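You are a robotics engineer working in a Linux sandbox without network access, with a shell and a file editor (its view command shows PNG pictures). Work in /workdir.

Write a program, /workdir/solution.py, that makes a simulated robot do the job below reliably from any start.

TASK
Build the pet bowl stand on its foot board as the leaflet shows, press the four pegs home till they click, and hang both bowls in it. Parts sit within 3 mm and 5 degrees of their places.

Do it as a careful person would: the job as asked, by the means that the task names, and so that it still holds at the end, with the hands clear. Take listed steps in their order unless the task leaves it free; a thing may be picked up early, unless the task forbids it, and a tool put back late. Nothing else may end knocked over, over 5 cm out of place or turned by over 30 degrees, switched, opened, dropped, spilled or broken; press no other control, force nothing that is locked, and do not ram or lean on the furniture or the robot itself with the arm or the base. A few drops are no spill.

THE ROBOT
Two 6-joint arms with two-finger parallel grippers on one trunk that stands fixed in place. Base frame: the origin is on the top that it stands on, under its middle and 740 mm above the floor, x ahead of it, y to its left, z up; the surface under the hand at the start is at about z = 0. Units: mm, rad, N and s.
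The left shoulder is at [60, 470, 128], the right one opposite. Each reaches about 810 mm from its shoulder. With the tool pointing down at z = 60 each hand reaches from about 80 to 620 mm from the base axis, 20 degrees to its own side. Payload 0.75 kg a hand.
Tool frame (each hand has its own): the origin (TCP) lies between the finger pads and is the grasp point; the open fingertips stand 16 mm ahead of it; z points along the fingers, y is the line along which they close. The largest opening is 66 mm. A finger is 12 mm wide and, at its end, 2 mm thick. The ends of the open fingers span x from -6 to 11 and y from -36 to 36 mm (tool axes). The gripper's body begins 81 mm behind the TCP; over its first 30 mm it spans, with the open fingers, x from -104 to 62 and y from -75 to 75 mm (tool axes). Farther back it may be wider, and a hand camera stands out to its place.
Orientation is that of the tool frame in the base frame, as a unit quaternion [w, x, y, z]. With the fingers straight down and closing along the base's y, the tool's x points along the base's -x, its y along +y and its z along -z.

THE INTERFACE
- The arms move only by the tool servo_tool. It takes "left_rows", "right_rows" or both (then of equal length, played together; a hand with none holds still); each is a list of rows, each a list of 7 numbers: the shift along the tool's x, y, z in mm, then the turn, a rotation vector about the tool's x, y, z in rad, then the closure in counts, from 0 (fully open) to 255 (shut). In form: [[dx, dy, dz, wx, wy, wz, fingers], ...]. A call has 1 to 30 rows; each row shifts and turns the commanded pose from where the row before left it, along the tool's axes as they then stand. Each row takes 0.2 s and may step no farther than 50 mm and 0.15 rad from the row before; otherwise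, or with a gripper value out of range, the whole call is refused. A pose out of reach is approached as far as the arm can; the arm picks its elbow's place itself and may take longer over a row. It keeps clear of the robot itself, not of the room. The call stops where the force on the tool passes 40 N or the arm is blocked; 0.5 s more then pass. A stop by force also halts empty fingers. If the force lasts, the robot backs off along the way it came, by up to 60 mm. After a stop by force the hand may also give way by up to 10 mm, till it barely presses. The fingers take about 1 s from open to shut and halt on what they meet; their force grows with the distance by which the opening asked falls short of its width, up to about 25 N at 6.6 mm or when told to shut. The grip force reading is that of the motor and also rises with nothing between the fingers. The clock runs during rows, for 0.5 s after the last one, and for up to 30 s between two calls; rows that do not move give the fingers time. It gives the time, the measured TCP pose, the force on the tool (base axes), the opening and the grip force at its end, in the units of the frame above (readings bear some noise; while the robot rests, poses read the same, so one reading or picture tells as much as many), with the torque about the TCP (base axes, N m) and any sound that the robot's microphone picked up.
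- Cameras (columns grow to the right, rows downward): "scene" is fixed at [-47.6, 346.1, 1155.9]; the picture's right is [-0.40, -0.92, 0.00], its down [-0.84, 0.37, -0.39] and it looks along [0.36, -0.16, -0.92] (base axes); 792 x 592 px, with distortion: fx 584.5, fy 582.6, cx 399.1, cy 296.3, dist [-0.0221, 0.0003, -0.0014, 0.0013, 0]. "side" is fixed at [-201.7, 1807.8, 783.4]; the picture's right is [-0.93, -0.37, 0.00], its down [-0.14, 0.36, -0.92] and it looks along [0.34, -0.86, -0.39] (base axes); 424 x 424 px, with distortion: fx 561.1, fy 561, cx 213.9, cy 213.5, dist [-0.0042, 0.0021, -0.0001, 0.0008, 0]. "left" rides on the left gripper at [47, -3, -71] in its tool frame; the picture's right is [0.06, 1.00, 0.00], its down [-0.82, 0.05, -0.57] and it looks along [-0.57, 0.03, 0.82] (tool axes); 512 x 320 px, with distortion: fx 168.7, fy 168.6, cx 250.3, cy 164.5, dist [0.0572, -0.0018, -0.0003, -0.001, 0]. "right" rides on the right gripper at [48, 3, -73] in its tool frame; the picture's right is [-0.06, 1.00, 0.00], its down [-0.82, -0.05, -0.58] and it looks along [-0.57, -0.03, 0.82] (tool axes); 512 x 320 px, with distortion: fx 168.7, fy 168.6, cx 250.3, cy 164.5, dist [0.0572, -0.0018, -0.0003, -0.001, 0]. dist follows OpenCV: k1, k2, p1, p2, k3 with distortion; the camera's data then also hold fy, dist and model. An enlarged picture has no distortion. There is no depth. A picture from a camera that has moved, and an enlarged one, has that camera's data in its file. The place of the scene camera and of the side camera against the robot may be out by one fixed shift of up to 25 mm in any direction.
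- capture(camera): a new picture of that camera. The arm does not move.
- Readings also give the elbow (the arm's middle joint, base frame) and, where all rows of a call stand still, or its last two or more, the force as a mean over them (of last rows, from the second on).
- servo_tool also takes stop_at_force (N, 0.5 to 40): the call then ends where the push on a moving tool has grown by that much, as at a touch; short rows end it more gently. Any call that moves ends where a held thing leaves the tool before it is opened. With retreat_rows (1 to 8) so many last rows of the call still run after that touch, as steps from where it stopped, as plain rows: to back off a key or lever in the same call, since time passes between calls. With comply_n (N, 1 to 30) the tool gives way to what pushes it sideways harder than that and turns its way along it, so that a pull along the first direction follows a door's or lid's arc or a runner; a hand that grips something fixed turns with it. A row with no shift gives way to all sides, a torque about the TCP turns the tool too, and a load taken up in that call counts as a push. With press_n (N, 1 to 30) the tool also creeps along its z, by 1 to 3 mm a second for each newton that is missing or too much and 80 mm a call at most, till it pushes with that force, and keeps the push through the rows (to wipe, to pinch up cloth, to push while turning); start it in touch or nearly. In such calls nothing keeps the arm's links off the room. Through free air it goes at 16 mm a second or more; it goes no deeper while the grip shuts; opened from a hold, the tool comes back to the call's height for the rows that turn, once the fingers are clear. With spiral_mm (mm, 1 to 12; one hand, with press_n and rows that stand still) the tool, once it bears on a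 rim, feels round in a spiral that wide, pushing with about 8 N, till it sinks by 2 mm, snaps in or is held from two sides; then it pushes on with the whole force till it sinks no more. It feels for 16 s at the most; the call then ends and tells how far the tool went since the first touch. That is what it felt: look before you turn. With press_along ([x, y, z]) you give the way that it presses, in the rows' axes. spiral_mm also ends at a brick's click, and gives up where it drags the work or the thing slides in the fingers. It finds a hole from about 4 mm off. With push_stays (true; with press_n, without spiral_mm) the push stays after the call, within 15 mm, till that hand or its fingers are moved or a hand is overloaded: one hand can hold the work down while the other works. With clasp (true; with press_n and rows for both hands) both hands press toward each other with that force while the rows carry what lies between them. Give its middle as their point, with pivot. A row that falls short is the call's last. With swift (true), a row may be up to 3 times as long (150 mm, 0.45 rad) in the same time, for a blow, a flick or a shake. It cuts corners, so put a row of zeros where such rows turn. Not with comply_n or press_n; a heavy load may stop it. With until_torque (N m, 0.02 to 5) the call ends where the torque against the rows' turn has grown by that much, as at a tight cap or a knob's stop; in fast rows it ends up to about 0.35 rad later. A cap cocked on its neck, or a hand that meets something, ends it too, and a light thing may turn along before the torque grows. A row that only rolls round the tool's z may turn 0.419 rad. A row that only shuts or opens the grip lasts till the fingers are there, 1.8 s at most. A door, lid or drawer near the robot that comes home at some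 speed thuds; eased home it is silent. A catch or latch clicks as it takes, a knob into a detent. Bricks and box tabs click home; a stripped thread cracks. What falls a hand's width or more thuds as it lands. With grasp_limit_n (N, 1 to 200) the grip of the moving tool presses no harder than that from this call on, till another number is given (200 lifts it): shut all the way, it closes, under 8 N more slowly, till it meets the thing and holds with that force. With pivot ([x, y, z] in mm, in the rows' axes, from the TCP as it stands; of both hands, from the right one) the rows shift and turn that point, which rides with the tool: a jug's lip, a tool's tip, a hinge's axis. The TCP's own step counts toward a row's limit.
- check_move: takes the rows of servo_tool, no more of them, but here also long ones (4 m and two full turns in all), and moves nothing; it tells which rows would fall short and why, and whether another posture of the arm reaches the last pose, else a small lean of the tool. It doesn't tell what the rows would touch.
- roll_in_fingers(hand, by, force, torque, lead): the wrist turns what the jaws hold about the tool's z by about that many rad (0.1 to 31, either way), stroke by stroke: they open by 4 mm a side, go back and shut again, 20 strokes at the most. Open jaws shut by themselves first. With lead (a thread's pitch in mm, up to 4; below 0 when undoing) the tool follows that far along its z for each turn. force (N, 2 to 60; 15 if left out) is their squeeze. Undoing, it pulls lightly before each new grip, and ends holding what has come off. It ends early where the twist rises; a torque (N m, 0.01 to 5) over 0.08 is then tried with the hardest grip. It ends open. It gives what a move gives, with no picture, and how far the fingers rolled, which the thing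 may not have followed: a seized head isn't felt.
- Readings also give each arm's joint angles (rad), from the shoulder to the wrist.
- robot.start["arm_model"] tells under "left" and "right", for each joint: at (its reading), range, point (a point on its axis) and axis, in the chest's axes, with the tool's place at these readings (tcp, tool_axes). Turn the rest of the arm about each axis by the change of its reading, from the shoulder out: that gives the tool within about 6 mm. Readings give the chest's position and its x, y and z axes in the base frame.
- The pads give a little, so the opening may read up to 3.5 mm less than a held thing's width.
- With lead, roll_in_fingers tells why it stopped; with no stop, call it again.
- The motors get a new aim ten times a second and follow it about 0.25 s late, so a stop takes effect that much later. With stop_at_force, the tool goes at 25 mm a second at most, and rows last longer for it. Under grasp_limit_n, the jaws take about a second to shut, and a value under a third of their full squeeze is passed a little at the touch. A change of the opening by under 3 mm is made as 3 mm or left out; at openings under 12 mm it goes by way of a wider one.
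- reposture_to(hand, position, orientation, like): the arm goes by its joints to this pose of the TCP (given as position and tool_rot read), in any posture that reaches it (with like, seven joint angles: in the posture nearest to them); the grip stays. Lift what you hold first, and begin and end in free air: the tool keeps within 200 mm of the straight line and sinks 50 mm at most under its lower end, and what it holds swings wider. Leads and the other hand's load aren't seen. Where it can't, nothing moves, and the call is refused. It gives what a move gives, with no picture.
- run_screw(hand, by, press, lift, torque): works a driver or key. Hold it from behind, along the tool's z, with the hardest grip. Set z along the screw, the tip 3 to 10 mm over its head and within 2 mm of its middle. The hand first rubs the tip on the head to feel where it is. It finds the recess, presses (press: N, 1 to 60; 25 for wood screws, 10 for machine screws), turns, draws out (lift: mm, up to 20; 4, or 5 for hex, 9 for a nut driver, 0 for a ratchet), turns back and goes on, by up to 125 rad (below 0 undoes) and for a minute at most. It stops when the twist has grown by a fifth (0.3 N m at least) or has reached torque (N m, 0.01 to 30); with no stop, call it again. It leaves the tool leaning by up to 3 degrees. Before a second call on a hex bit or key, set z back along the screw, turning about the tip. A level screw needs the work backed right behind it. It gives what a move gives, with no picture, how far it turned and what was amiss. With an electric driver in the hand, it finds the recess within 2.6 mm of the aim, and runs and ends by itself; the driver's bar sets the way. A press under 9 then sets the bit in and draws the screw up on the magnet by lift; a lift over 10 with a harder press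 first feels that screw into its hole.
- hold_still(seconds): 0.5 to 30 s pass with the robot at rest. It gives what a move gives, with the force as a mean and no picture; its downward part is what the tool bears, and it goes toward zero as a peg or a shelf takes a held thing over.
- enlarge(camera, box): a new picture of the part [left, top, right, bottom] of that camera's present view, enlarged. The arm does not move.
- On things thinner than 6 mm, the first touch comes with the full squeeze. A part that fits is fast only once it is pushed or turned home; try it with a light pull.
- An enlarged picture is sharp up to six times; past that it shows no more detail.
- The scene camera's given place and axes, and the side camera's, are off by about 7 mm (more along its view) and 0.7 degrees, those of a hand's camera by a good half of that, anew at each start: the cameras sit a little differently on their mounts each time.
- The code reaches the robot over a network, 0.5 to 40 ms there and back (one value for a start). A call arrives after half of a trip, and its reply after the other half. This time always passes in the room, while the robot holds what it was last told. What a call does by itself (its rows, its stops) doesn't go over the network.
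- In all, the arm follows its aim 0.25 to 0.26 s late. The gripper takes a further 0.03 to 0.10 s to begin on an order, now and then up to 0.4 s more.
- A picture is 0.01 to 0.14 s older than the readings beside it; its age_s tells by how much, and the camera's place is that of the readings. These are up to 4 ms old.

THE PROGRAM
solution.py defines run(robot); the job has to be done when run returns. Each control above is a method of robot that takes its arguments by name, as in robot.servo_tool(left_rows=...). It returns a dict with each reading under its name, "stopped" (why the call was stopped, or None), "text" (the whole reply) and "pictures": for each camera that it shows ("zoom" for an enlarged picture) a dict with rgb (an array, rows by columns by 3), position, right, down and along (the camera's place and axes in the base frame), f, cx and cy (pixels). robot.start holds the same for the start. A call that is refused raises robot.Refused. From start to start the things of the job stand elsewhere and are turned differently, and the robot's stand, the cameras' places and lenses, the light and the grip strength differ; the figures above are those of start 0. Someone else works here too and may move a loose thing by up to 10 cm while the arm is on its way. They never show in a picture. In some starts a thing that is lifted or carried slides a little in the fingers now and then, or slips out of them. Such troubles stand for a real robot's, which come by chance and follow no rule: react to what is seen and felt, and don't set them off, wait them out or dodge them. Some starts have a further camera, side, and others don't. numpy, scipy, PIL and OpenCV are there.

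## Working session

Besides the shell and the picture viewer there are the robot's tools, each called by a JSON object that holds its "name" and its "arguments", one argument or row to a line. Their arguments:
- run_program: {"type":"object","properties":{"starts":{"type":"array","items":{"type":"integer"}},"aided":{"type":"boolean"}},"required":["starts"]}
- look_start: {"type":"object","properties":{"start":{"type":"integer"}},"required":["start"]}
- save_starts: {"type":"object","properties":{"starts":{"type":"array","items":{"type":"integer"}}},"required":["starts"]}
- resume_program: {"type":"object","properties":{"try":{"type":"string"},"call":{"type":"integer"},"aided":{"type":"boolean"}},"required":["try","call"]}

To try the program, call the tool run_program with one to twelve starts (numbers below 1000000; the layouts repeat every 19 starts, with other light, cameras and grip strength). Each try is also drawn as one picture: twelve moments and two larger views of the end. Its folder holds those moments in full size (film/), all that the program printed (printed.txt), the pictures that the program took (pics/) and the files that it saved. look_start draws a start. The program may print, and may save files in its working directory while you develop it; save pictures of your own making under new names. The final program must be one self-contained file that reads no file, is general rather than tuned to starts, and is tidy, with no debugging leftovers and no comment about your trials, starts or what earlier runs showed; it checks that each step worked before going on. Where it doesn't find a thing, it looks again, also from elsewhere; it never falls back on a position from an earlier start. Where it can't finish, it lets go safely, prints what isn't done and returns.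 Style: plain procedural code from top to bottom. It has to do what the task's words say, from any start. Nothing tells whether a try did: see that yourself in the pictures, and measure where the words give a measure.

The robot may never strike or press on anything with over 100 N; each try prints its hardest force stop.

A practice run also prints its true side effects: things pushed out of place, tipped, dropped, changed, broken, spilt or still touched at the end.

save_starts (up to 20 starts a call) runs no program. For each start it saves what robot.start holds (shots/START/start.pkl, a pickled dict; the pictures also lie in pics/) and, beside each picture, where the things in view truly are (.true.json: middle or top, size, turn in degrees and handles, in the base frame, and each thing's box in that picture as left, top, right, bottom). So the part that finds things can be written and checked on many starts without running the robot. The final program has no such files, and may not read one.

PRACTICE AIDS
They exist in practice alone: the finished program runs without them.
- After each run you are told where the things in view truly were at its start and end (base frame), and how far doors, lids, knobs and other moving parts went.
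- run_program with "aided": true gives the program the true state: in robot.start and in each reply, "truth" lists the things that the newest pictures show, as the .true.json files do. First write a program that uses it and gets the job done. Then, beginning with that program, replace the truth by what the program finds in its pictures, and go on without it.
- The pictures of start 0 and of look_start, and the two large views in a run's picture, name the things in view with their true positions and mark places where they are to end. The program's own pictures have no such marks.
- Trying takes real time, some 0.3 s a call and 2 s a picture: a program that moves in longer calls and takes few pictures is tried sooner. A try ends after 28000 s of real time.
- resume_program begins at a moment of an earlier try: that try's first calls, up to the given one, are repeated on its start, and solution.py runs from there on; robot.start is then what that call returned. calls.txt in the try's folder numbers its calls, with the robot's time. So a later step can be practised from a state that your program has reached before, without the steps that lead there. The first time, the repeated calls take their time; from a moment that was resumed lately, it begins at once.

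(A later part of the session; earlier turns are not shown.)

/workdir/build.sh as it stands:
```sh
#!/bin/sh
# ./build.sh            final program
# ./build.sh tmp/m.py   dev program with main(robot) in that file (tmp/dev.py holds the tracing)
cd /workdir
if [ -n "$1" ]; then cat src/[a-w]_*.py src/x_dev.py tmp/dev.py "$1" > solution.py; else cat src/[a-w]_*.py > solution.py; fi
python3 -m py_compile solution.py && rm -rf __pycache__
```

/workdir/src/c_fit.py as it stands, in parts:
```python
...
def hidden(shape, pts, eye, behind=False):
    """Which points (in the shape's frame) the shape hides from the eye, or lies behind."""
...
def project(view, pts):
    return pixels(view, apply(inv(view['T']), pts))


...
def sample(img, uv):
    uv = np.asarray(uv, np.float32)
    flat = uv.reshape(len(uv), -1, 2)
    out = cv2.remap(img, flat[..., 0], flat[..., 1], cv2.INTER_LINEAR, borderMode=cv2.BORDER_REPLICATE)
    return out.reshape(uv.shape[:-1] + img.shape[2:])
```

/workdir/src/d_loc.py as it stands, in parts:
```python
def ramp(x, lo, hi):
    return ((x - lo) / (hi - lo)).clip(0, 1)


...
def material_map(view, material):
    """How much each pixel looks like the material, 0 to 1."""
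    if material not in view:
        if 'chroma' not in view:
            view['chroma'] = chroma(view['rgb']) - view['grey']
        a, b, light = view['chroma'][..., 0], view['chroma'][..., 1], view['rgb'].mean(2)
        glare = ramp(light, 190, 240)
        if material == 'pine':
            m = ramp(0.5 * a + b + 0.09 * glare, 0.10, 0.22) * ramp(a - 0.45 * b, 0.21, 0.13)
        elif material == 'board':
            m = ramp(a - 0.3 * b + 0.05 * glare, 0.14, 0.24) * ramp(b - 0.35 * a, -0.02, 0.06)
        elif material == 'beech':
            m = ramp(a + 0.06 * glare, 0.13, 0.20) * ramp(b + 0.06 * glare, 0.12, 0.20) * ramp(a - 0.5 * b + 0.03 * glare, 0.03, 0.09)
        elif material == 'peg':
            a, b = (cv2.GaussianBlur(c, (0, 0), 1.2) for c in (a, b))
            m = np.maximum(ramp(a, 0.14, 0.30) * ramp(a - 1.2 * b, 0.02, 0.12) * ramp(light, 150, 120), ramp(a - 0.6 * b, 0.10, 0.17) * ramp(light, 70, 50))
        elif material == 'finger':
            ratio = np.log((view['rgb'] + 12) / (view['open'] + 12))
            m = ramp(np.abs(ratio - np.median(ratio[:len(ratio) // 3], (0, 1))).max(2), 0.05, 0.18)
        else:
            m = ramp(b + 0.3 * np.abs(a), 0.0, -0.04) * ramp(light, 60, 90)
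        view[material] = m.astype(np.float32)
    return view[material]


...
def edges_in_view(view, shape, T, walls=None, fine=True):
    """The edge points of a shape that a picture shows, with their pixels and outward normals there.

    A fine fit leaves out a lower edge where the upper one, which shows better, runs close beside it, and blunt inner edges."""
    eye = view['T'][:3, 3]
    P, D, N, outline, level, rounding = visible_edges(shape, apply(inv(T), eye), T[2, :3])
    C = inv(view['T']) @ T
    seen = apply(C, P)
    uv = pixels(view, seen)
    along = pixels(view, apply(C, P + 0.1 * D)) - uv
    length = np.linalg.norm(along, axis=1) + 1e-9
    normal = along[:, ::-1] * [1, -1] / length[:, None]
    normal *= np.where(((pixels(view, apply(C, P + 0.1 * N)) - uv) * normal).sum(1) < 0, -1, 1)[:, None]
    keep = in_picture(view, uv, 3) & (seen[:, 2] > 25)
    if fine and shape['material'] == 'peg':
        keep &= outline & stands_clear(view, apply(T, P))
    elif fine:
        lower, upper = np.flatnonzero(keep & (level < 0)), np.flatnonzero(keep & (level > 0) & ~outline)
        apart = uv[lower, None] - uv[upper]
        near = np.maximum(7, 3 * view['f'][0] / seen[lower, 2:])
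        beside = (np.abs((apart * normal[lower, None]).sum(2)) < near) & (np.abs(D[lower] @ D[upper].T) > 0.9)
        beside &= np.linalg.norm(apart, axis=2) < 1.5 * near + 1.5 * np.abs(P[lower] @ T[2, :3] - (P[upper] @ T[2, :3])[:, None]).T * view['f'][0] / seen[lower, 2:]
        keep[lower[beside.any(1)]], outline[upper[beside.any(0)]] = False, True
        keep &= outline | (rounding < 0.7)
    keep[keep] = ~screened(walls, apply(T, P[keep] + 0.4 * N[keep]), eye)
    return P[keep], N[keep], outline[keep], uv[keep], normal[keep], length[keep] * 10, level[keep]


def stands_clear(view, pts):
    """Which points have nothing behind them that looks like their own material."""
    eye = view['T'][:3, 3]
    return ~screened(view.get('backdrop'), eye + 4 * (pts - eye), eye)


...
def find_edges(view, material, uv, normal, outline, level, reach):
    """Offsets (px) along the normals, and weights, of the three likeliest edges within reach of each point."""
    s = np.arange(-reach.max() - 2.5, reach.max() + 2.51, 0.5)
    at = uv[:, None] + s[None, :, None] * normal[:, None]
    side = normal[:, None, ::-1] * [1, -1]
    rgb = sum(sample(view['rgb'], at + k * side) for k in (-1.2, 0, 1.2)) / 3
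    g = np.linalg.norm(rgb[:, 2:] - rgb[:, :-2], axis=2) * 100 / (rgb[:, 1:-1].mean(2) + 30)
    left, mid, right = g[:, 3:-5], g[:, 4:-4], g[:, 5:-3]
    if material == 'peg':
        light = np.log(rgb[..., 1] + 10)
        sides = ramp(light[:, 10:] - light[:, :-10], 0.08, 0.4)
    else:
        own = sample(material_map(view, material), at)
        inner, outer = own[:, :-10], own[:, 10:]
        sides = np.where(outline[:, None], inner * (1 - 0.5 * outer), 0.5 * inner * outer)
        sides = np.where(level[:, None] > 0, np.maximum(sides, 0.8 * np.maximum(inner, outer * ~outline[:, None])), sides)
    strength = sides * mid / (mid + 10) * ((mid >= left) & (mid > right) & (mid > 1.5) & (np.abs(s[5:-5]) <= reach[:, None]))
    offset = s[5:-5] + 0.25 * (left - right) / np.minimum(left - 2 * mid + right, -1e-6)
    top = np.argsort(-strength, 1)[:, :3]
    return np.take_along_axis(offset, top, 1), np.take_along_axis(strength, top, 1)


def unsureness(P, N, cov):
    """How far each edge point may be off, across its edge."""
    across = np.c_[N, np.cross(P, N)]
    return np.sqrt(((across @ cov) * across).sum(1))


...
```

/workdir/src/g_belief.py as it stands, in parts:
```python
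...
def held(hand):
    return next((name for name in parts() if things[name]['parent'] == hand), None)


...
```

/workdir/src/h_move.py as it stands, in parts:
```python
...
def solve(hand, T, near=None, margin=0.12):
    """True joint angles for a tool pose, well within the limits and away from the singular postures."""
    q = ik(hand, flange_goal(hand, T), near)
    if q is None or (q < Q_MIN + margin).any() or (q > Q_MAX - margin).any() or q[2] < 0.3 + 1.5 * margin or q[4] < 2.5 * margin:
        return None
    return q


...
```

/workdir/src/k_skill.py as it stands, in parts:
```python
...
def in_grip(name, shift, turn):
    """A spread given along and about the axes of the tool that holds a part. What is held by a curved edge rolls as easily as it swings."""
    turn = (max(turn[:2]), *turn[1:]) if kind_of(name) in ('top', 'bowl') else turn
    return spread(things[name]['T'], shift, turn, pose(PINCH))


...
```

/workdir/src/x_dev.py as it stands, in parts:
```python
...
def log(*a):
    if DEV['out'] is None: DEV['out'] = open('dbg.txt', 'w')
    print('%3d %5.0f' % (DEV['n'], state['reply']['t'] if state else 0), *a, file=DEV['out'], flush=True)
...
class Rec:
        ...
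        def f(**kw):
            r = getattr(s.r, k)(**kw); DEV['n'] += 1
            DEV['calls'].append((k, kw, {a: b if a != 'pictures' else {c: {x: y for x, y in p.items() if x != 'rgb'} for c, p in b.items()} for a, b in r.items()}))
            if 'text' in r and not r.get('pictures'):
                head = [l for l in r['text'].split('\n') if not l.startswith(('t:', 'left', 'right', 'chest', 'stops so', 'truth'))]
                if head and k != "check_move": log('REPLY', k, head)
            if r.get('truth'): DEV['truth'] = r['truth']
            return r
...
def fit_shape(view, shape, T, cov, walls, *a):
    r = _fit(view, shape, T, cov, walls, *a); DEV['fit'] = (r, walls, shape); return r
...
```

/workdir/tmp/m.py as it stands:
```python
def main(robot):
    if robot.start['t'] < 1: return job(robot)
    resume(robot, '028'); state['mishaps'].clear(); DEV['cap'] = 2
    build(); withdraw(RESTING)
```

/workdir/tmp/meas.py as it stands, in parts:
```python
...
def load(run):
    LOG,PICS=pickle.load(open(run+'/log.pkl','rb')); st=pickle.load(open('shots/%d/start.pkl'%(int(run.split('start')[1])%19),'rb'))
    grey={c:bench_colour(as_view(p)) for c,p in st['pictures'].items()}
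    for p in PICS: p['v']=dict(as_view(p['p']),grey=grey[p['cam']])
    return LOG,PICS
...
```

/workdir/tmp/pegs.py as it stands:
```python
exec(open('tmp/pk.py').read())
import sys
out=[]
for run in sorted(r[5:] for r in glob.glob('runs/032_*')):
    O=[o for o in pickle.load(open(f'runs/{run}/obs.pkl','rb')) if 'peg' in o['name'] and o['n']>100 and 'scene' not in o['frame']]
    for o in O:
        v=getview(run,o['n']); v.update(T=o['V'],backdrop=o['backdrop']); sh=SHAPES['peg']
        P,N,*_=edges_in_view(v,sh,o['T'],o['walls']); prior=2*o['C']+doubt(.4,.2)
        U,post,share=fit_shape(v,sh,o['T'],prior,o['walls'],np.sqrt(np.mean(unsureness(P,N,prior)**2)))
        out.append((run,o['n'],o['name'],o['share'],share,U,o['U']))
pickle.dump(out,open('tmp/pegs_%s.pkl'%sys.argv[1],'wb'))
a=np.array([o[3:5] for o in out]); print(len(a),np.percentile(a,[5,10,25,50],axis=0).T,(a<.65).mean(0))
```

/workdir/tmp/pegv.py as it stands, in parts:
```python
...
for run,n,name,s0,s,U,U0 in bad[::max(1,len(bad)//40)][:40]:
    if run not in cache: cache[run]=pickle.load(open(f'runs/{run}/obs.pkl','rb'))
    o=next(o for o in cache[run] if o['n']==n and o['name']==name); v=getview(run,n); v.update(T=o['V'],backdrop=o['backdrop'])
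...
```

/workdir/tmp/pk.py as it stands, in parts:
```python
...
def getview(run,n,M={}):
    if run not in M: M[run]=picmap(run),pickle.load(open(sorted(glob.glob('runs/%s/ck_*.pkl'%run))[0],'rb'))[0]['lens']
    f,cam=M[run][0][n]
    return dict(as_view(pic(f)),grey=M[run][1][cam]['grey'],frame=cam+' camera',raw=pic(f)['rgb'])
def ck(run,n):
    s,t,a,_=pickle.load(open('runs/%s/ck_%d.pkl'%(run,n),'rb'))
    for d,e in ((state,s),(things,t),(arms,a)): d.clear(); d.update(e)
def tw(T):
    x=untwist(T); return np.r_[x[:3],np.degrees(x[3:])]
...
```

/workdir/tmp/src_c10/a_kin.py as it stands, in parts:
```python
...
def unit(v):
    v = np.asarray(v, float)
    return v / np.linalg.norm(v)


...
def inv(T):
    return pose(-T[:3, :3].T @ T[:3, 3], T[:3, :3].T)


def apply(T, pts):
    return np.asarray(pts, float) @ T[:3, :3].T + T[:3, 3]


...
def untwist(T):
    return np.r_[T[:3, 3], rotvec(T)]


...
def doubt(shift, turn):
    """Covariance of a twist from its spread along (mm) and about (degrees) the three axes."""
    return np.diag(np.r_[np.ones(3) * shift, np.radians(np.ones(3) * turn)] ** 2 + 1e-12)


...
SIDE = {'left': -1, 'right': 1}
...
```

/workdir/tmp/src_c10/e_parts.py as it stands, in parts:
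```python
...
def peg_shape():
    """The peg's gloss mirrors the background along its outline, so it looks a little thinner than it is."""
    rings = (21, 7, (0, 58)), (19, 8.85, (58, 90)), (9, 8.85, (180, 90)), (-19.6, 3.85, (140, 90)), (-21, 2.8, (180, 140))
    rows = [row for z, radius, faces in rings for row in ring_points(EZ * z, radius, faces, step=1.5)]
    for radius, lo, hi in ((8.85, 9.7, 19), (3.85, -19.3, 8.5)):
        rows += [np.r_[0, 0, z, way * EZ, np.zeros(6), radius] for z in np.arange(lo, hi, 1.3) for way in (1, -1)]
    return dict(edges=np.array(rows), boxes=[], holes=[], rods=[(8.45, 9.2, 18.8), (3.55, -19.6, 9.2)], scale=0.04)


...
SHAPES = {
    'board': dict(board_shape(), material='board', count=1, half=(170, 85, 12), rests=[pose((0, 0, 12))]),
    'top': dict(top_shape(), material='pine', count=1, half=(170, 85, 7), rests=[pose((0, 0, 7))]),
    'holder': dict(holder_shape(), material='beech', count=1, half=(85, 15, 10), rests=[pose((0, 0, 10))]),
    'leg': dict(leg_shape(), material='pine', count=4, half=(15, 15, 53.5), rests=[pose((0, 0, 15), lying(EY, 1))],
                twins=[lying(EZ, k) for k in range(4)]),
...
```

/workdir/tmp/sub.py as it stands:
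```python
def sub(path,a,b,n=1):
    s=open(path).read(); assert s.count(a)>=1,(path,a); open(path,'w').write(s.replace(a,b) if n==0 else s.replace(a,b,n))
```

```bash
cd /workdir; grep -n "def hidden" -A28 src/c_fit.py; grep -n "def visible_edges" -A32 src/c_fit.py; cat tmp/pk.py
```

```text
54:def hidden(shape, pts, eye, behind=False):
55-    """Which points (in the shape's frame) the shape hides from the eye, or lies behind."""
56-    ray = (eye - pts) * (-3.0 if behind else 1.0)
57-    ray[np.abs(ray) < 1e-9] = 1e-9
58-    out = np.zeros(len(pts), bool)
59-    if len(shape['boxes']):
60-        t = (shape['boxes'][None] - pts[:, None, :, None]) / ray[:, None, :, None]
61-        t0, t1 = np.maximum(t.min(3).max(2), 0), np.minimum(t.max(3).min(2), 1)
62-        hit = t1 > t0
63-        for x, y, radius in shape['holes']:
64-            free = [np.hypot(pts[:, :1] + s * ray[:, :1] - x, pts[:, 1:2] + s * ray[:, 1:2] - y) < radius for s in (t0, t1)]
65-            hit &= ~(free[0] & free[1])
66-        out |= hit.any(1)
67-    for radius, z0, z1 in shape['rods']:
68-        t = np.sort((np.array([z0, z1]) - pts[:, 2:]) / ray[:, 2:], 1).clip(0, 1)
69-        near = (-(pts[:, :2] * ray[:, :2]).sum(1) / (ray[:, :2] ** 2).sum(1)).clip(t[:, 0], t[:, 1])
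70-        out |= (t[:, 1] > t[:, 0]) & (np.linalg.norm(pts[:, :2] + near[:, None] * ray[:, :2], axis=1) < radius)
71-    return out
72-
73-
74-def visible_edges(shape, eye, up):
75-    """Point, direction, outward normal, outline flag, level (1 upper, -1 lower) and rounding of the edge points that face the eye."""
76-    E = shape['edges']
77-    P, D, N1, N2, r = E[:, :3], E[:, 3:6], E[:, 6:9], E[:, 9:12], E[:, 12:]
78-    centre = P - r * (N1 + N2)
79-    ray = eye - centre
80-    dist = np.linalg.norm(ray, axis=1, keepdims=True)
81-    ray = ray / dist
82-    a, b = (ray * N1).sum(1), (ray * N2).sum(1)
74:def visible_edges(shape, eye, up):
75-    """Point, direction, outward normal, outline flag, level (1 upper, -1 lower) and rounding of the edge points that face the eye."""
76-    E = shape['edges']
77-    P, D, N1, N2, r = E[:, :3], E[:, 3:6], E[:, 6:9], E[:, 9:12], E[:, 12:]
78-    centre = P - r * (N1 + N2)
79-    ray = eye - centre
80-    dist = np.linalg.norm(ray, axis=1, keepdims=True)
81-    ray = ray / dist
82-    a, b = (ray * N1).sum(1), (ray * N2).sum(1)
83-    rod = ~N1.any(1)
84-    outline = rod | ((r[:, 0] >= 0) & (np.minimum(a, b) < 0.03))
85-    side = np.cross(D, ray)
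86-    side /= np.linalg.norm(side, axis=1, keepdims=True) + 1e-9
87-    side *= np.where(rod | ((side * (N1 + N2)).sum(1) > 0), 1, -1)[:, None]
88-    N = np.where(outline[:, None], side, (N1 + N2) * 0.7071)
89-    N[rod] += ray[rod] * (r / dist)[rod]
90-    P = centre + r * N
91-    keep = (rod | np.where(r[:, 0] >= 0, np.maximum(a, b) > 0.03, np.minimum(a, b) > 0.1))
92-    keep &= np.abs((D * ray).sum(1)) < 0.995
93-    keep[keep] = ~hidden(shape, P[keep] + N[keep] * (0.25 + 0.45 * r[keep] * ~rod[keep, None]), eye)
94-    level = ((N1 + N2) @ up * (r[:, 0] >= 0)).round() * (np.abs(D @ up) < 0.3)
95-    return P[keep], D[keep], side[keep], outline[keep], level[keep], r[keep, 0]
96-
97-
98-# ---------------------------------------------------------------- pictures
99-
100-def as_view(pic):
101-    R = np.column_stack([pic['right'], pic['down'], pic['along']])
102-    u, _, vt = np.linalg.svd(R)
103-    return dict(T=pose(pic['position'], u @ vt), f=np.array([pic['f'], pic.get('fy', pic['f'])]),
104-                c=np.array([pic['cx'], pic['cy']]), dist=pic.get('dist'),
105-                rgb=cv2.GaussianBlur(pic['rgb'].astype(np.float32), (0, 0), 0.7))
106-
exec(open('tmp/meas.py').read())
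import pickle,copy
def picmap(run):
    """call number -> picture path"""
    calls=pickle.load(open('runs/%s/calls.pkl'%run,'rb')); fs=sorted(glob.glob('runs/%s/pics/*.json'%run),key=lambda f:int(f.split('/')[-1].split('_')[0]))
    J=[(f,json.load(open(f))) for f in fs]; out={}; j=0
    for n,(k,kw,r) in enumerate(calls,1):
        if k in('capture','enlarge'):
            p=list(r['pictures'].values())[0]
            for i in range(j,len(J)):
                d=J[i][1]
                if abs(d['f']-p['f'])<.2 and abs(d['cx']-p['cx'])<.2 and np.abs(np.array(d['position'])-p['position']).max()<.11: out[n]=(J[i][0][:-5]+'.png',kw['camera']); j=i+1; break
    return out
def getview(run,n,M={}):
    if run not in M: M[run]=picmap(run),pickle.load(open(sorted(glob.glob('runs/%s/ck_*.pkl'%run))[0],'rb'))[0]['lens']
    f,cam=M[run][0][n]
    return dict(as_view(pic(f)),grey=M[run][1][cam]['grey'],frame=cam+' camera',raw=pic(f)['rgb'])
def ck(run,n):
    s,t,a,_=pickle.load(open('runs/%s/ck_%d.pkl'%(run,n),'rb'))
    for d,e in ((state,s),(things,t),(arms,a)): d.clear(); d.update(e)
def tw(T):
    x=untwist(T); return np.r_[x[:3],np.degrees(x[3:])]
np.set_printoptions(suppress=True,precision=2,linewidth=180)
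```

```bash
cd /workdir; cp -r src tmp/src_c11; cat > tmp/e.py <<'E'
from sub import sub
sub('src/d_loc.py',"""    if material == 'peg':
        light = np.log(rgb[..., 1] + 10)
        sides = ramp(light[:, 10:] - light[:, :-10], 0.08, 0.4)
    else:
        own = sample(material_map(view, material), at)
        inner, outer = own[:, :-10], own[:, 10:]
""","""    own = sample(material_map(view, material), at)
    inner, outer = own[:, :-10], own[:, 10:]
    if material == 'peg':
        light = np.log(rgb[..., 1] + 10)
        sides = np.maximum(ramp(light[:, 10:] - light[:, :-10], 0.08, 0.4), 0.7 * (inner - outer))
    else:
""")
sub('src/d_loc.py',"""        keep &= outline & stands_clear(view, apply(T, P))
""","""        keep &= outline & stands_clear(view, apply(T, P)) & ~hidden(shape, P + 0.8 * N, apply(inv(T), eye), True)
""")
E
PYTHONPATH=tmp python3 tmp/e.py; ./build.sh tmp/m.py; head -5 tmp/meas.py; time python3 tmp/pegs.py a; python3 tmp/pegv.py a 0.67
```

```text
import sys,time; sys.path.insert(0,'src')
import glob; exec(''.join(open(f).read() for f in sorted(glob.glob('src/[a-w]_*.py'))))
from tools import *
def draw(view,shape,T,k=1,im=None,walls=None):
    if im is None: im=cv2.resize(view['rgb'].astype(np.uint8),None,fx=k,fy=k,interpolation=cv2.INTER_CUBIC)
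717 [[0.51 0.58 0.72 0.86]
 [0.58 0.65 0.82 0.96]] [0.16 0.1 ]
84
real	0m19.507s
user	0m19.157s
sys	0m0.364s
```

View /workdir/tmp/o.png

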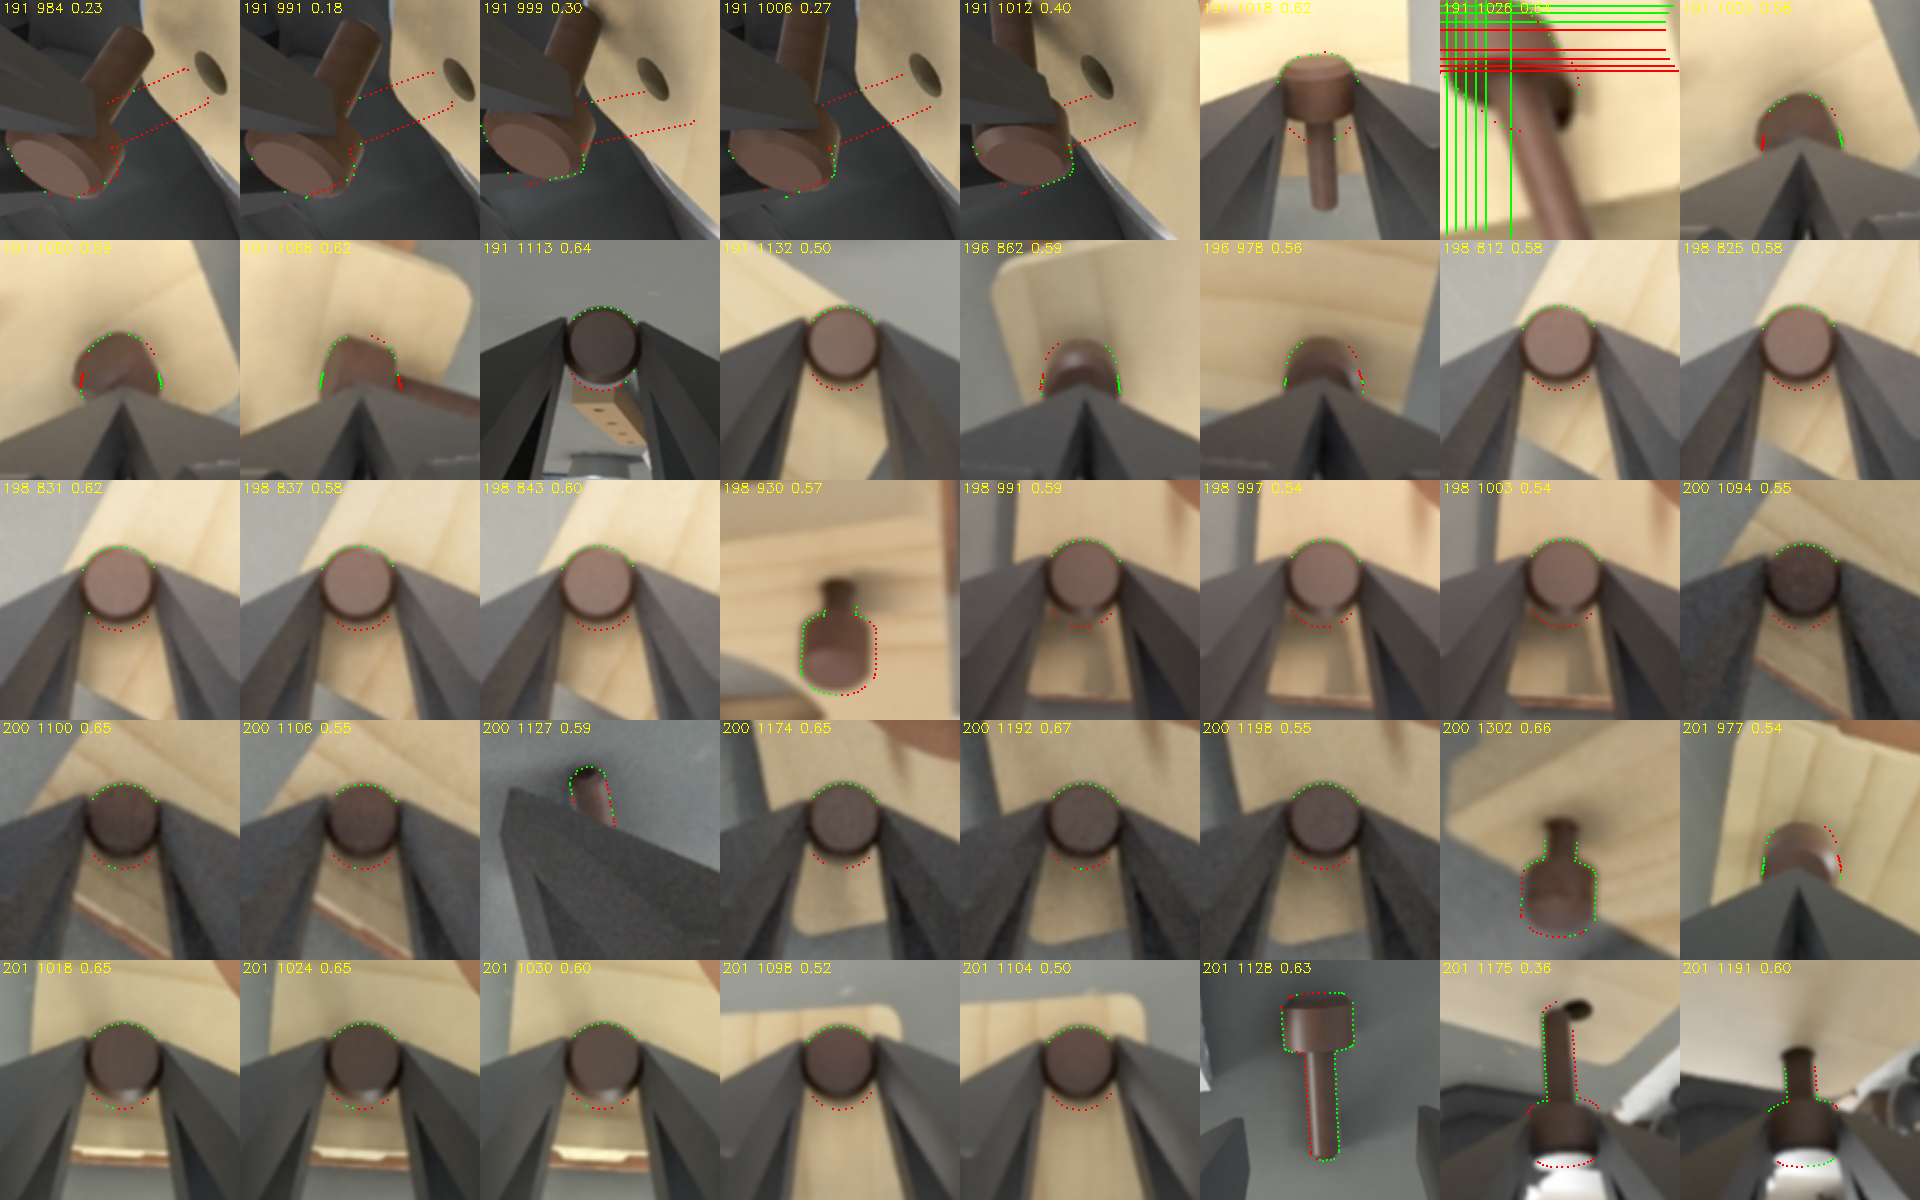

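```bash
cd /workdir; cat > tmp/t.py <<'E'
exec(open('tmp/pk.py').read())
out=pickle.load(open('tmp/pegs_a.pkl','rb')); ims=[]
for run,n in (('032_start198',812),('032_start200',1174),('032_start201',1098),('032_start201',1191)):
    o=next(o for o in pickle.load(open(f'runs/{run}/obs.pkl','rb')) if o['n']==n and 'peg' in o['name'])
    U=next(x[5] for x in out if x[0]==run and x[1]==n and x[2]==o['name'])
    v=getview(run,n); v.update(T=o['V'],backdrop=None)
    eye=apply(inv(U),o['V'][:3,3]); print(run,n,'eye',eye,'ang',np.degrees(np.arctan2(np.hypot(*eye[:2]),eye[2]-19)),'sd',np.sqrt(np.diag(o['C']))*[1,1,1,57,57,57],tw(inv(o['T'])@U))
    c=project(v,apply(U,[[0,0,15]]))[0]; r=16*v['f'][0]/np.linalg.norm(eye-[0,0,15]); k=240/r
    im=cv2.warpAffine((v['rgb'].clip(0,255)/255)**.6*255,np.array([[k,0,240-k*c[0]],[0,k,240-k*c[1]]]),(480,480),flags=cv2.INTER_CUBIC).clip(0,255).astype(np.uint8)
    a=np.arange(0,6.28,.1)
    for z,rad,col in ((21,7,(255,255,0)),(19,8.85,(0,255,0)),(9,8.85,(0,128,255))):
        for u in project(v,apply(U,np.c_[rad*np.cos(a),rad*np.sin(a),z+0*a])): x,y=((u-c)*k+240).round().astype(int); im[max(0,y):y+2,max(0,x):x+2]=col
    P,N,O,uv,*_=edges_in_view(v,SHAPES['peg'],U,None)
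    for u in uv: x,y=((u-c)*k+240).round().astype(int); im[max(0,y):max(0,y+3),max(0,x):max(0,x+3)]=(255,0,0)
    ims.append(im[...,::-1])
cv2.imwrite('tmp/o.png',np.hstack(ims))
E
python3 tmp/t.py; grep -n "def ring_points" -A12 src/c_fit.py
```

```text
032_start198 812 eye [-17.22 -12.55 113.4 ] ang 12.720926328252517 sd [0.55 0.3  0.46 0.71 1.26 0.95] [-0.16 -0.14 -0.17  0.14 -0.25  0.  ]
032_start200 1174 eye [ 24.03 -10.1  114.16] ang 15.31781125307409 sd [0.44 0.16 0.33 0.36 0.72 0.92] [ 0.24 -0.05 -0.17  0.02  0.07  0.  ]
032_start201 1098 eye [ 22.58   0.48 116.16] ang 13.08446872423462 sd [0.52 0.22 0.56 0.6  1.65 0.97] [ 0.28 -0.03 -0.03  0.02  0.44  0.01]
032_start201 1191 eye [-49.43  84.42  48.56] ang 73.18764532411154 sd [0.34 0.69 0.42 1.21 0.71 0.95] [ 0.33 -0.08  0.06  0.49  0.23 -0.03]
14:def ring_points(centre, radius, faces, r=0.0, step=2.0):
15-    """The same for a level circle; its two faces' normals are given in degrees from straight up toward outward."""
16-    n = max(16, int(2 * np.pi * radius / step))
17-    rows = []
18-    for a in (np.arange(n) + 0.5) * 2 * np.pi / n:
19-        e = np.array([np.cos(a), np.sin(a), 0])
20-        rows.append(np.concatenate([centre + radius * e, np.cross(EZ, e), *[np.cos(f) * EZ + np.sin(f) * e for f in np.radians(faces)], [r]]))
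21-    return rows
22-
23-
24-def block_shape(solids, cuts=(), bevel=0.3, step=2.0):
25-    """Edge points and filled cells of boxes (x0, x1, y0, y1, z0, z1) with boxes cut out."""
26-    every = np.array(list(solids) + list(cuts), float).reshape(-1, 3, 2)
```

View /workdir/tmp/o.png

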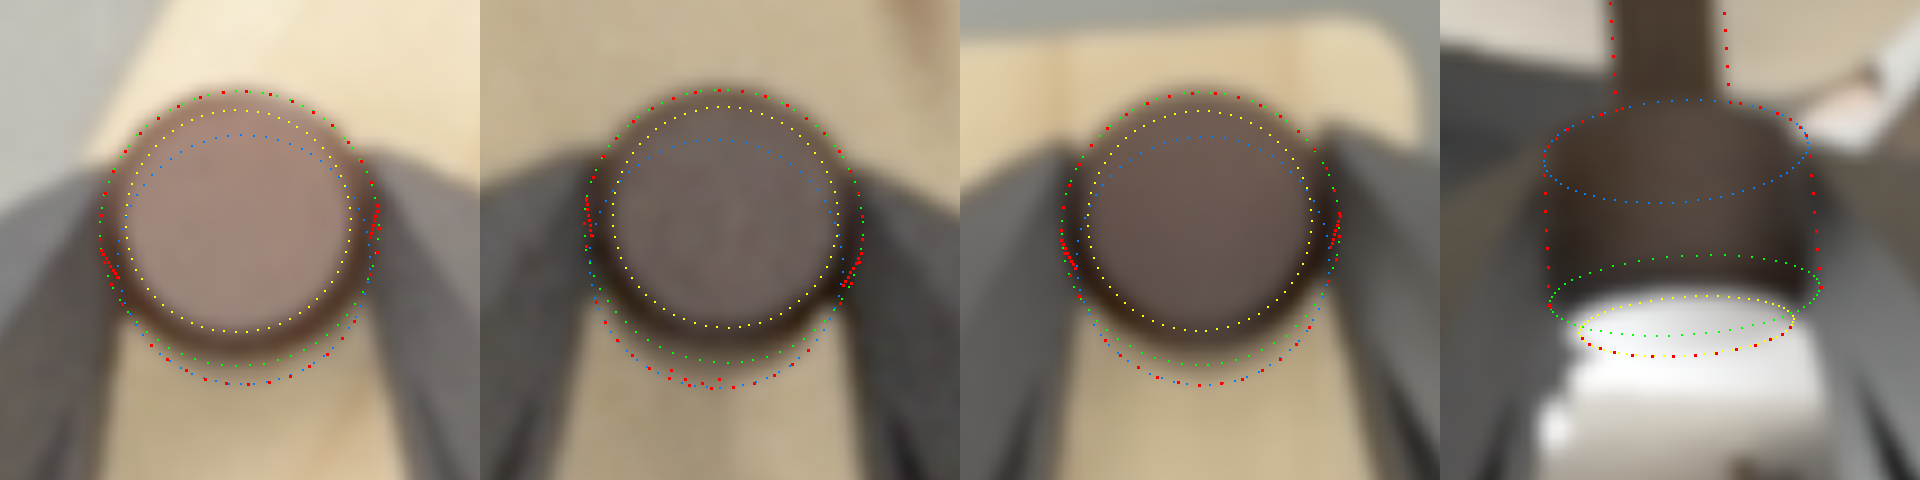

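```bash
cd /workdir; cat > tmp/e.py <<'E'
from sub import sub
sub('src/e_parts.py',"(19, 8.85, (58, 90)), (9, 8.85, (180, 90))","(19, 8.85, (58, 105)), (9, 8.85, (180, 105))")
sub('src/d_loc.py',"~hidden(shape, P + 0.8 * N, apply(inv(T), eye), True)","~(hidden(shape, P + 0.8 * N, apply(inv(T), eye), True) & (P[:, 2] < 10))")
E
PYTHONPATH=tmp python3 tmp/e.py; python3 tmp/pegs.py b; python3 tmp/pegv.py b 0.72
```

```text
717 [[0.51 0.58 0.72 0.86]
 [0.65 0.79 0.93 0.99]] [0.16 0.05]
49
```

View /workdir/tmp/o.png

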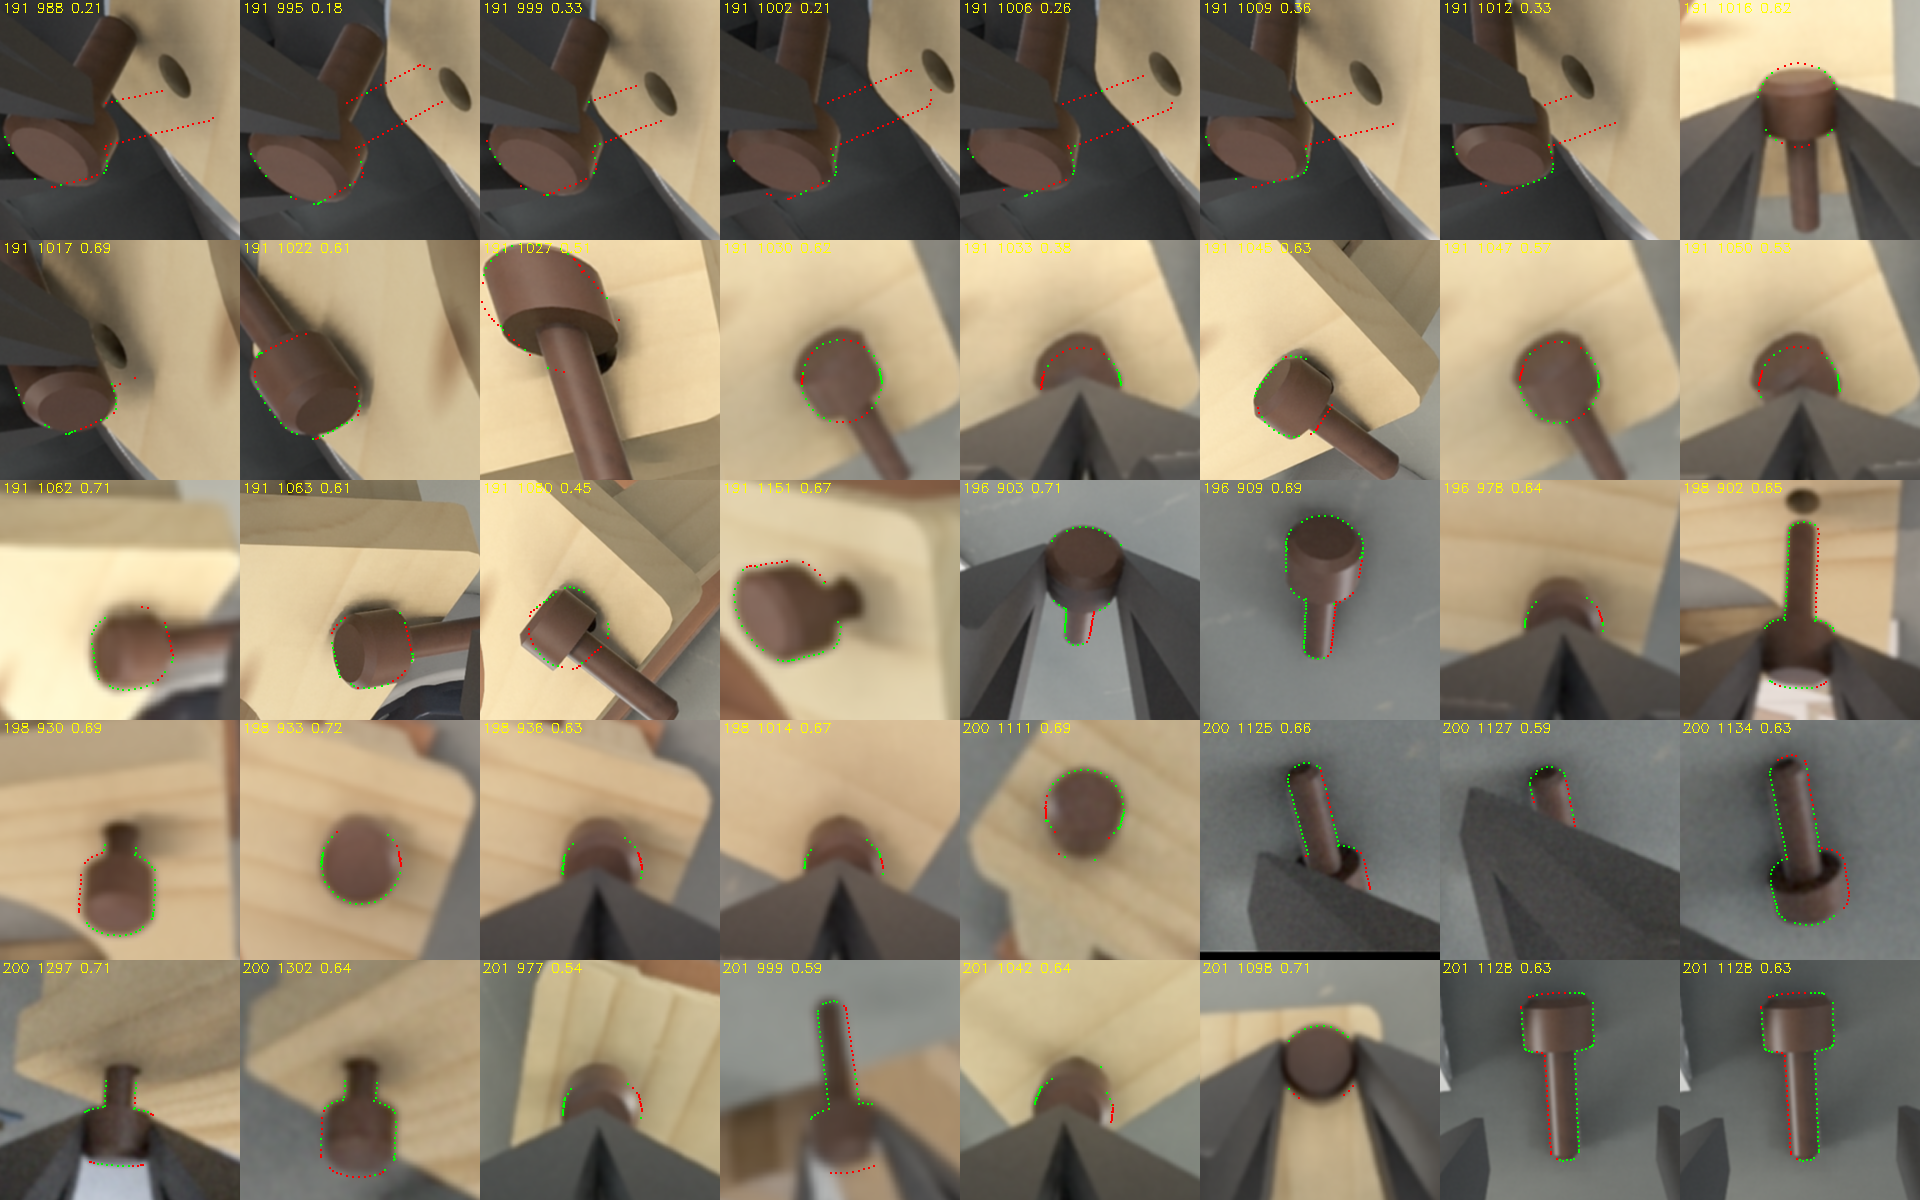

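```bash
cd /workdir; grep -n "def spread" -A8 src/a_kin.py; cat > tmp/t.py <<'E'
exec(open('tmp/pk.py').read())
run='032_start191'; O=[o for o in pickle.load(open(f'runs/{run}/obs.pkl','rb')) if 'peg' in o['name'] and 940<o['n']<1020]
ck(run,max(n for n in [int(f.split('_')[-1][:-4]) for f in glob.glob(f'runs/{run}/ck_*.pkl')] if n<960))
hand=next(h for h in SIDE if held(h)); name=held(hand); print(hand,name)
for o in O:
    if o['name']!=name or 'scene' in o['frame']: continue
    v=getview(run,o['n']); v.update(T=o['V'],backdrop=o['backdrop']); sh=SHAPES['peg']; row=[]
    for slip,turn in ((0,0),(3,10),(3,30)):
        prior=2*(o['C']+in_grip(name,(slip,.1,slip),(.1,turn,.3)))+doubt(.4,.2); P,N,*_=edges_in_view(v,sh,o['T'],o['walls'])
        U,post,share=fit_shape(v,sh,o['T'],prior,o['walls'],np.sqrt(np.mean(unsureness(P,N,prior)**2)))
        s=untwist(inv(o['T'])@U); row.append('%.2f %3.0f chi %3.0f'%(share,np.degrees(np.arccos(U[:3,2]@o['T'][:3,2]).clip(0,9)),s@np.linalg.solve(prior,s)))
    eye=apply(inv(o['T']),o['V'][:3,3]); print(o['n'],o['frame'][:5],'ang %.0f'%np.degrees(np.arccos(unit(eye)[2])),' | '.join(row))
E
python3 tmp/t.py
```

```text
88:def spread(T, shift, turn, frame=None):
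89-    """The same in T's frame, for a spread given in another frame (by default the base's axes at T)."""
90-    A = adjoint(inv(T) @ (pose(T[:3, 3]) if frame is None else frame))
91-    return A @ doubt(shift, turn) @ A.T
92-
93-
94-# ---------------------------------------------------------------- the arms' kinematics
95-
96-SHOULDER = {'left': np.array([60., 470, 128]), 'right': np.array([60., -470, 128])}
right peg 4
941 right ang 12 0.89   0 chi   2 | 0.90   4 chi   0 | 0.90   4 chi   0
945 left  ang 63 0.92   4 chi  16 | 0.85   7 chi   1 | 0.84   7 chi   1
946 right ang 11 1.00   0 chi   1 | 1.00   1 chi   0 | 0.93  10 chi   0
950 left  ang 62 0.94  15 chi   7 | 0.95  15 chi   7 | 0.95  15 chi   7
951 right ang 11 1.00   3 chi   1 | 1.00   4 chi   1 | 1.00   4 chi   1
953 left  ang 64 0.98  15 chi  12 | 0.98  15 chi  12 | 0.98  15 chi  12
954 right ang 11 0.91   2 chi   1 | 0.92  13 chi  10 | 0.95  14 chi  10
959 left  ang 63 0.94  14 chi  12 | 1.00  15 chi  13 | 0.97  15 chi  13
960 right ang 11 0.91   4 chi   3 | 0.94  15 chi  13 | 0.90  13 chi   5
963 left  ang 60 0.97  20 chi   9 | 0.97  20 chi   9 | 0.95  20 chi   9
964 right ang 12 1.00   5 chi   2 | 1.00  20 chi   8 | 0.96   4 chi   1
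966 left  ang 64 0.98  21 chi  12 | 1.00  21 chi  12 | 0.98  21 chi  12
967 right ang 12 1.00   5 chi   2 | 1.00   6 chi   2 | 1.00  20 chi  11
971 left  ang 63 0.98  21 chi  15 | 0.99  21 chi  14 | 0.97  21 chi  14
972 right ang 12 1.00   7 chi   6 | 1.00   8 chi   4 | 0.96   8 chi   4
977 left  ang 62 0.95  24 chi  16 | 0.95  24 chi  16 | 0.68  77 chi  17
978 right ang 14 1.00   6 chi   4 | 1.00   4 chi   3 | 1.00   4 chi   3
980 left  ang 64 0.97  25 chi  19 | 0.97  25 chi  19 | 0.71  74 chi  14
981 right ang 14 1.00   6 chi   3 | 1.00   7 chi   3 | 1.00   7 chi   3
984 left  ang 64 0.22   2 chi   0 | 0.97  26 chi  22 | 0.98  26 chi  22
985 right ang 13 1.00   8 chi   7 | 1.00   9 chi   6 | 1.00   9 chi   6
988 left  ang 61 0.27  12 chi   3 | 0.98  29 chi  15 | 0.76  48 chi  14
989 right ang 14 1.00   7 chi   3 | 1.00   5 chi   2 | 1.00   5 chi   2
991 left  ang 64 0.97  30 chi  21 | 0.98  30 chi  19 | 1.00  30 chi  19
992 right ang 13 1.00   7 chi   3 | 1.00   7 chi   2 | 1.00   7 chi   2
995 left  ang 64 0.20   2 chi   0 | 0.98  31 chi  24 | 0.98  31 chi  24
996 right ang 12 1.00   8 chi   6 | 1.00   9 chi   4 | 1.00   9 chi   4
999 left  ang 61 0.32  12 chi   5 | 0.25  13 chi   2 | 0.02  24 chi  30
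1000 right ang 12 1.00   4 chi   2 | 1.00   3 chi   1 | 1.00   2 chi   1
1002 left  ang 64 0.17   1 chi   1 | 0.21   7 chi   1 | 0.12   3 chi   0
1003 right ang 7 1.00   0 chi   1 | 1.00   1 chi   0 | 1.00   1 chi   0
1006 left  ang 64 0.22   3 chi   3 | 0.29  11 chi   1 | 0.27  32 chi   1
1007 right ang 6 0.93   1 chi   4 | 0.94   2 chi   1 | 0.93   4 chi   1
1009 left  ang 61 0.31   7 chi   4 | 0.33  31 chi   6 | 0.12  51 chi  24
1010 right ang 6 1.00   0 chi   1 | 1.00   1 chi   0 | 1.00   1 chi   0
1012 left  ang 62 0.36   6 chi   3 | 0.36   4 chi   1 | 0.21  73 chi   9
1013 right ang 6 1.00   2 chi   0 | 1.00   4 chi   1 | 1.00   4 chi   1
1015 left  ang 60 0.72   3 chi   3 | 0.71   3 chi   1 | 0.48   5 chi   1
1016 right ang 7 0.62   3 chi   0 | 0.58   6 chi   0 | 0.58   5 chi   0
1017 left  ang 60 0.73   4 chi   1 | 0.80  46 chi  13 | 0.41  42 chi   1
1018 right ang 7 0.88  51 chi  10 | 0.85  52 chi  10 | 0.76  44 chi   8
```

```bash
cd /workdir; cat > tmp/t.py <<'E'
import pickle,glob,json,numpy as np
for run in sorted(glob.glob('runs/032_*')):
    C=pickle.load(open(run+'/calls.pkl','rb')); print(run[-3:],len(C),[n for n,(k,kw,r) in enumerate(C,1) if any('out of reach' in key for key in r)][:20])
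P=np.array([t['centre'] for k in range(19) for t in json.load(open('shots/%d/pics/000_scene.true.json'%k))['things']]); print(P.min(0),P.max(0),np.sort(P[:,1])[:8])
E
python3 tmp/t.py; grep -n "BENCH_GRID =" -B1 -A3 src/f_find.py; grep -n "def find_parts" -A42 src/f_find.py; grep -n "def paint" -A8 src/f_find.py; head -12 src/a_kin.py
```

```text
191 1359 []
193 598 []
194 374 [276, 278, 284, 287, 289, 291, 294, 295, 301, 303, 305, 308, 309, 315, 317, 319, 322, 323, 329, 331]
195 217 [169, 171, 185, 194, 195, 199, 203, 204, 205, 206]
196 1099 []
198 1167 []
200 1415 []
201 1343 []
[  96. -463.    7.] [683. 713.  25.] [-463. -461. -460. -459. -458. -455. -452. -451.]
4-
5:BENCH_GRID = np.array(list(itertools.product(range(30, 761, 20), range(-560, 791, 20), [0.0])))
6-
7-
8-def on_plane(view, uv, z):
97:def find_parts(view, kinds, area, level=0.0, loose=0.0):
98-    """Every part of these kinds (of one material) that a picture from above shows lying at a level, best first."""
99-    material, found = SHAPES[kinds[0]]['material'], []
100-    mm = view['T'][2, 3] / view['f'][0]
101-    least = (1200 if material == 'steel' else 0.8 * min(np.prod(sorted(SHAPES[k]['half'])[::2]) for k in kinds)) / mm ** 2
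102-    mask = cv2.morphologyEx((material_map(view, material) > 0.5).astype(np.uint8) * area, cv2.MORPH_OPEN, np.ones((3, 3), np.uint8))
103-    for _ in range(40):
104-        contour = max(cv2.findContours(mask, cv2.RETR_EXTERNAL, cv2.CHAIN_APPROX_NONE)[0], key=cv2.contourArea, default=None)
105-        if contour is None or cv2.contourArea(contour) < least:
106-            break
107-        extent = max(cv2.minAreaRect(contour)[1]) * mm
108-        tried = [g for k in kinds if 0.7 < extent / max(SHAPES[k]['half']) < 9 for g in guesses(view, k, contour, level)]
109-        best = None
110-        for _, kind, rest, T in sorted((g for g in tried if g[0] > 0.35), key=lambda g: -g[0])[:3]:
111-            shape = SHAPES[kind]
112-            cov = spread(T, (3, 3, 1), (0.3, 0.3, 6 if kind == 'peg' else 2)) + loose * spread(T, 25, 1, view['T'])
113-            U, _, share = refine(view, shape, search(view, shape, T, cov, count=200)[0], T, cov)
114-            score = outline_match(view, shape, U) + share
115-            if score > 1.2 and (best is None or score > best['score']):
116-                best = dict(kind=kind, T=U, seen=inv(view['T']) @ U, rest=pose(EZ * level) @ rest, score=score)
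117-            if score > 1.7:
118-                break
119-        before = mask.sum()
120-        if best is not None:
121-            paint(mask, view, hull_points(best['kind'], best['T']), 0)
122-        if before - mask.sum() > 0.5 * least:
123-            found.append(best)
124-        else:
125-            cv2.drawContours(mask, [contour], -1, 0, -1)
126-    return sorted(found, key=lambda p: -p['score'])
127-
128-
129-def find_leaflet(view, area):
130-    """The leaflet as an obstacle: it rises from the longest straight front edge of white paper on the bench."""
131-    xs, ys = np.arange(380, 740, 2.0), np.arange(-450, 750, 4.0)
132-    uv = project(view, np.stack(np.broadcast_arrays(xs[None], ys[:, None], 0.0), -1))
133-    rgb, free = sample(view['rgb'], uv), (sample(area, uv) > 0) & in_picture(view, uv)
134-    light, tint = rgb.min(2), np.abs(chroma(rgb) - view['grey']).max(2)
135-    step = np.minimum(light[:, 6:-1], light[:, 7:]) / (np.maximum(light[:, :-7], light[:, 2:-5]) + 5)
136-    edge = (step > 1.3) & (tint[:, 6:-1] < 0.15) & free[:, 6:-1] & free[:, 2:-5] & (light[:, 6:-1] > 1.15 * np.median(light[free]))
137-    row, column = np.nonzero(edge & ~np.roll(edge, 1, 1))
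138-    pts, best = np.c_[xs[column] + 11, ys[row]], None
139-    for slope, x in itertools.product(np.arange(-0.3, 0.3, 0.01), np.arange(380, 760, 3)):
39:def paint(mask, view, pts, value):
40-    """Fills what the hull of the points before the camera covers."""
41-    ahead = apply(inv(view['T']), pts)
42-    if (ahead[:, 2] > 20).sum() > 2:
43-        cv2.fillConvexPoly(mask, cv2.convexHull(pixels(view, ahead[ahead[:, 2] > 20]).round().astype(np.int32)), value)
44-
45-
46-def edge_support(view, shape, T, walls):
47-    """How well a picture bears out every edge of a shape, inner ones too."""
import functools
import itertools

import cv2
import numpy as np
from scipy.spatial.transform import Rotation

# ---------------------------------------------------------------- poses (mm, 4 x 4 matrices)

EX, EY, EZ = np.eye(3)
```

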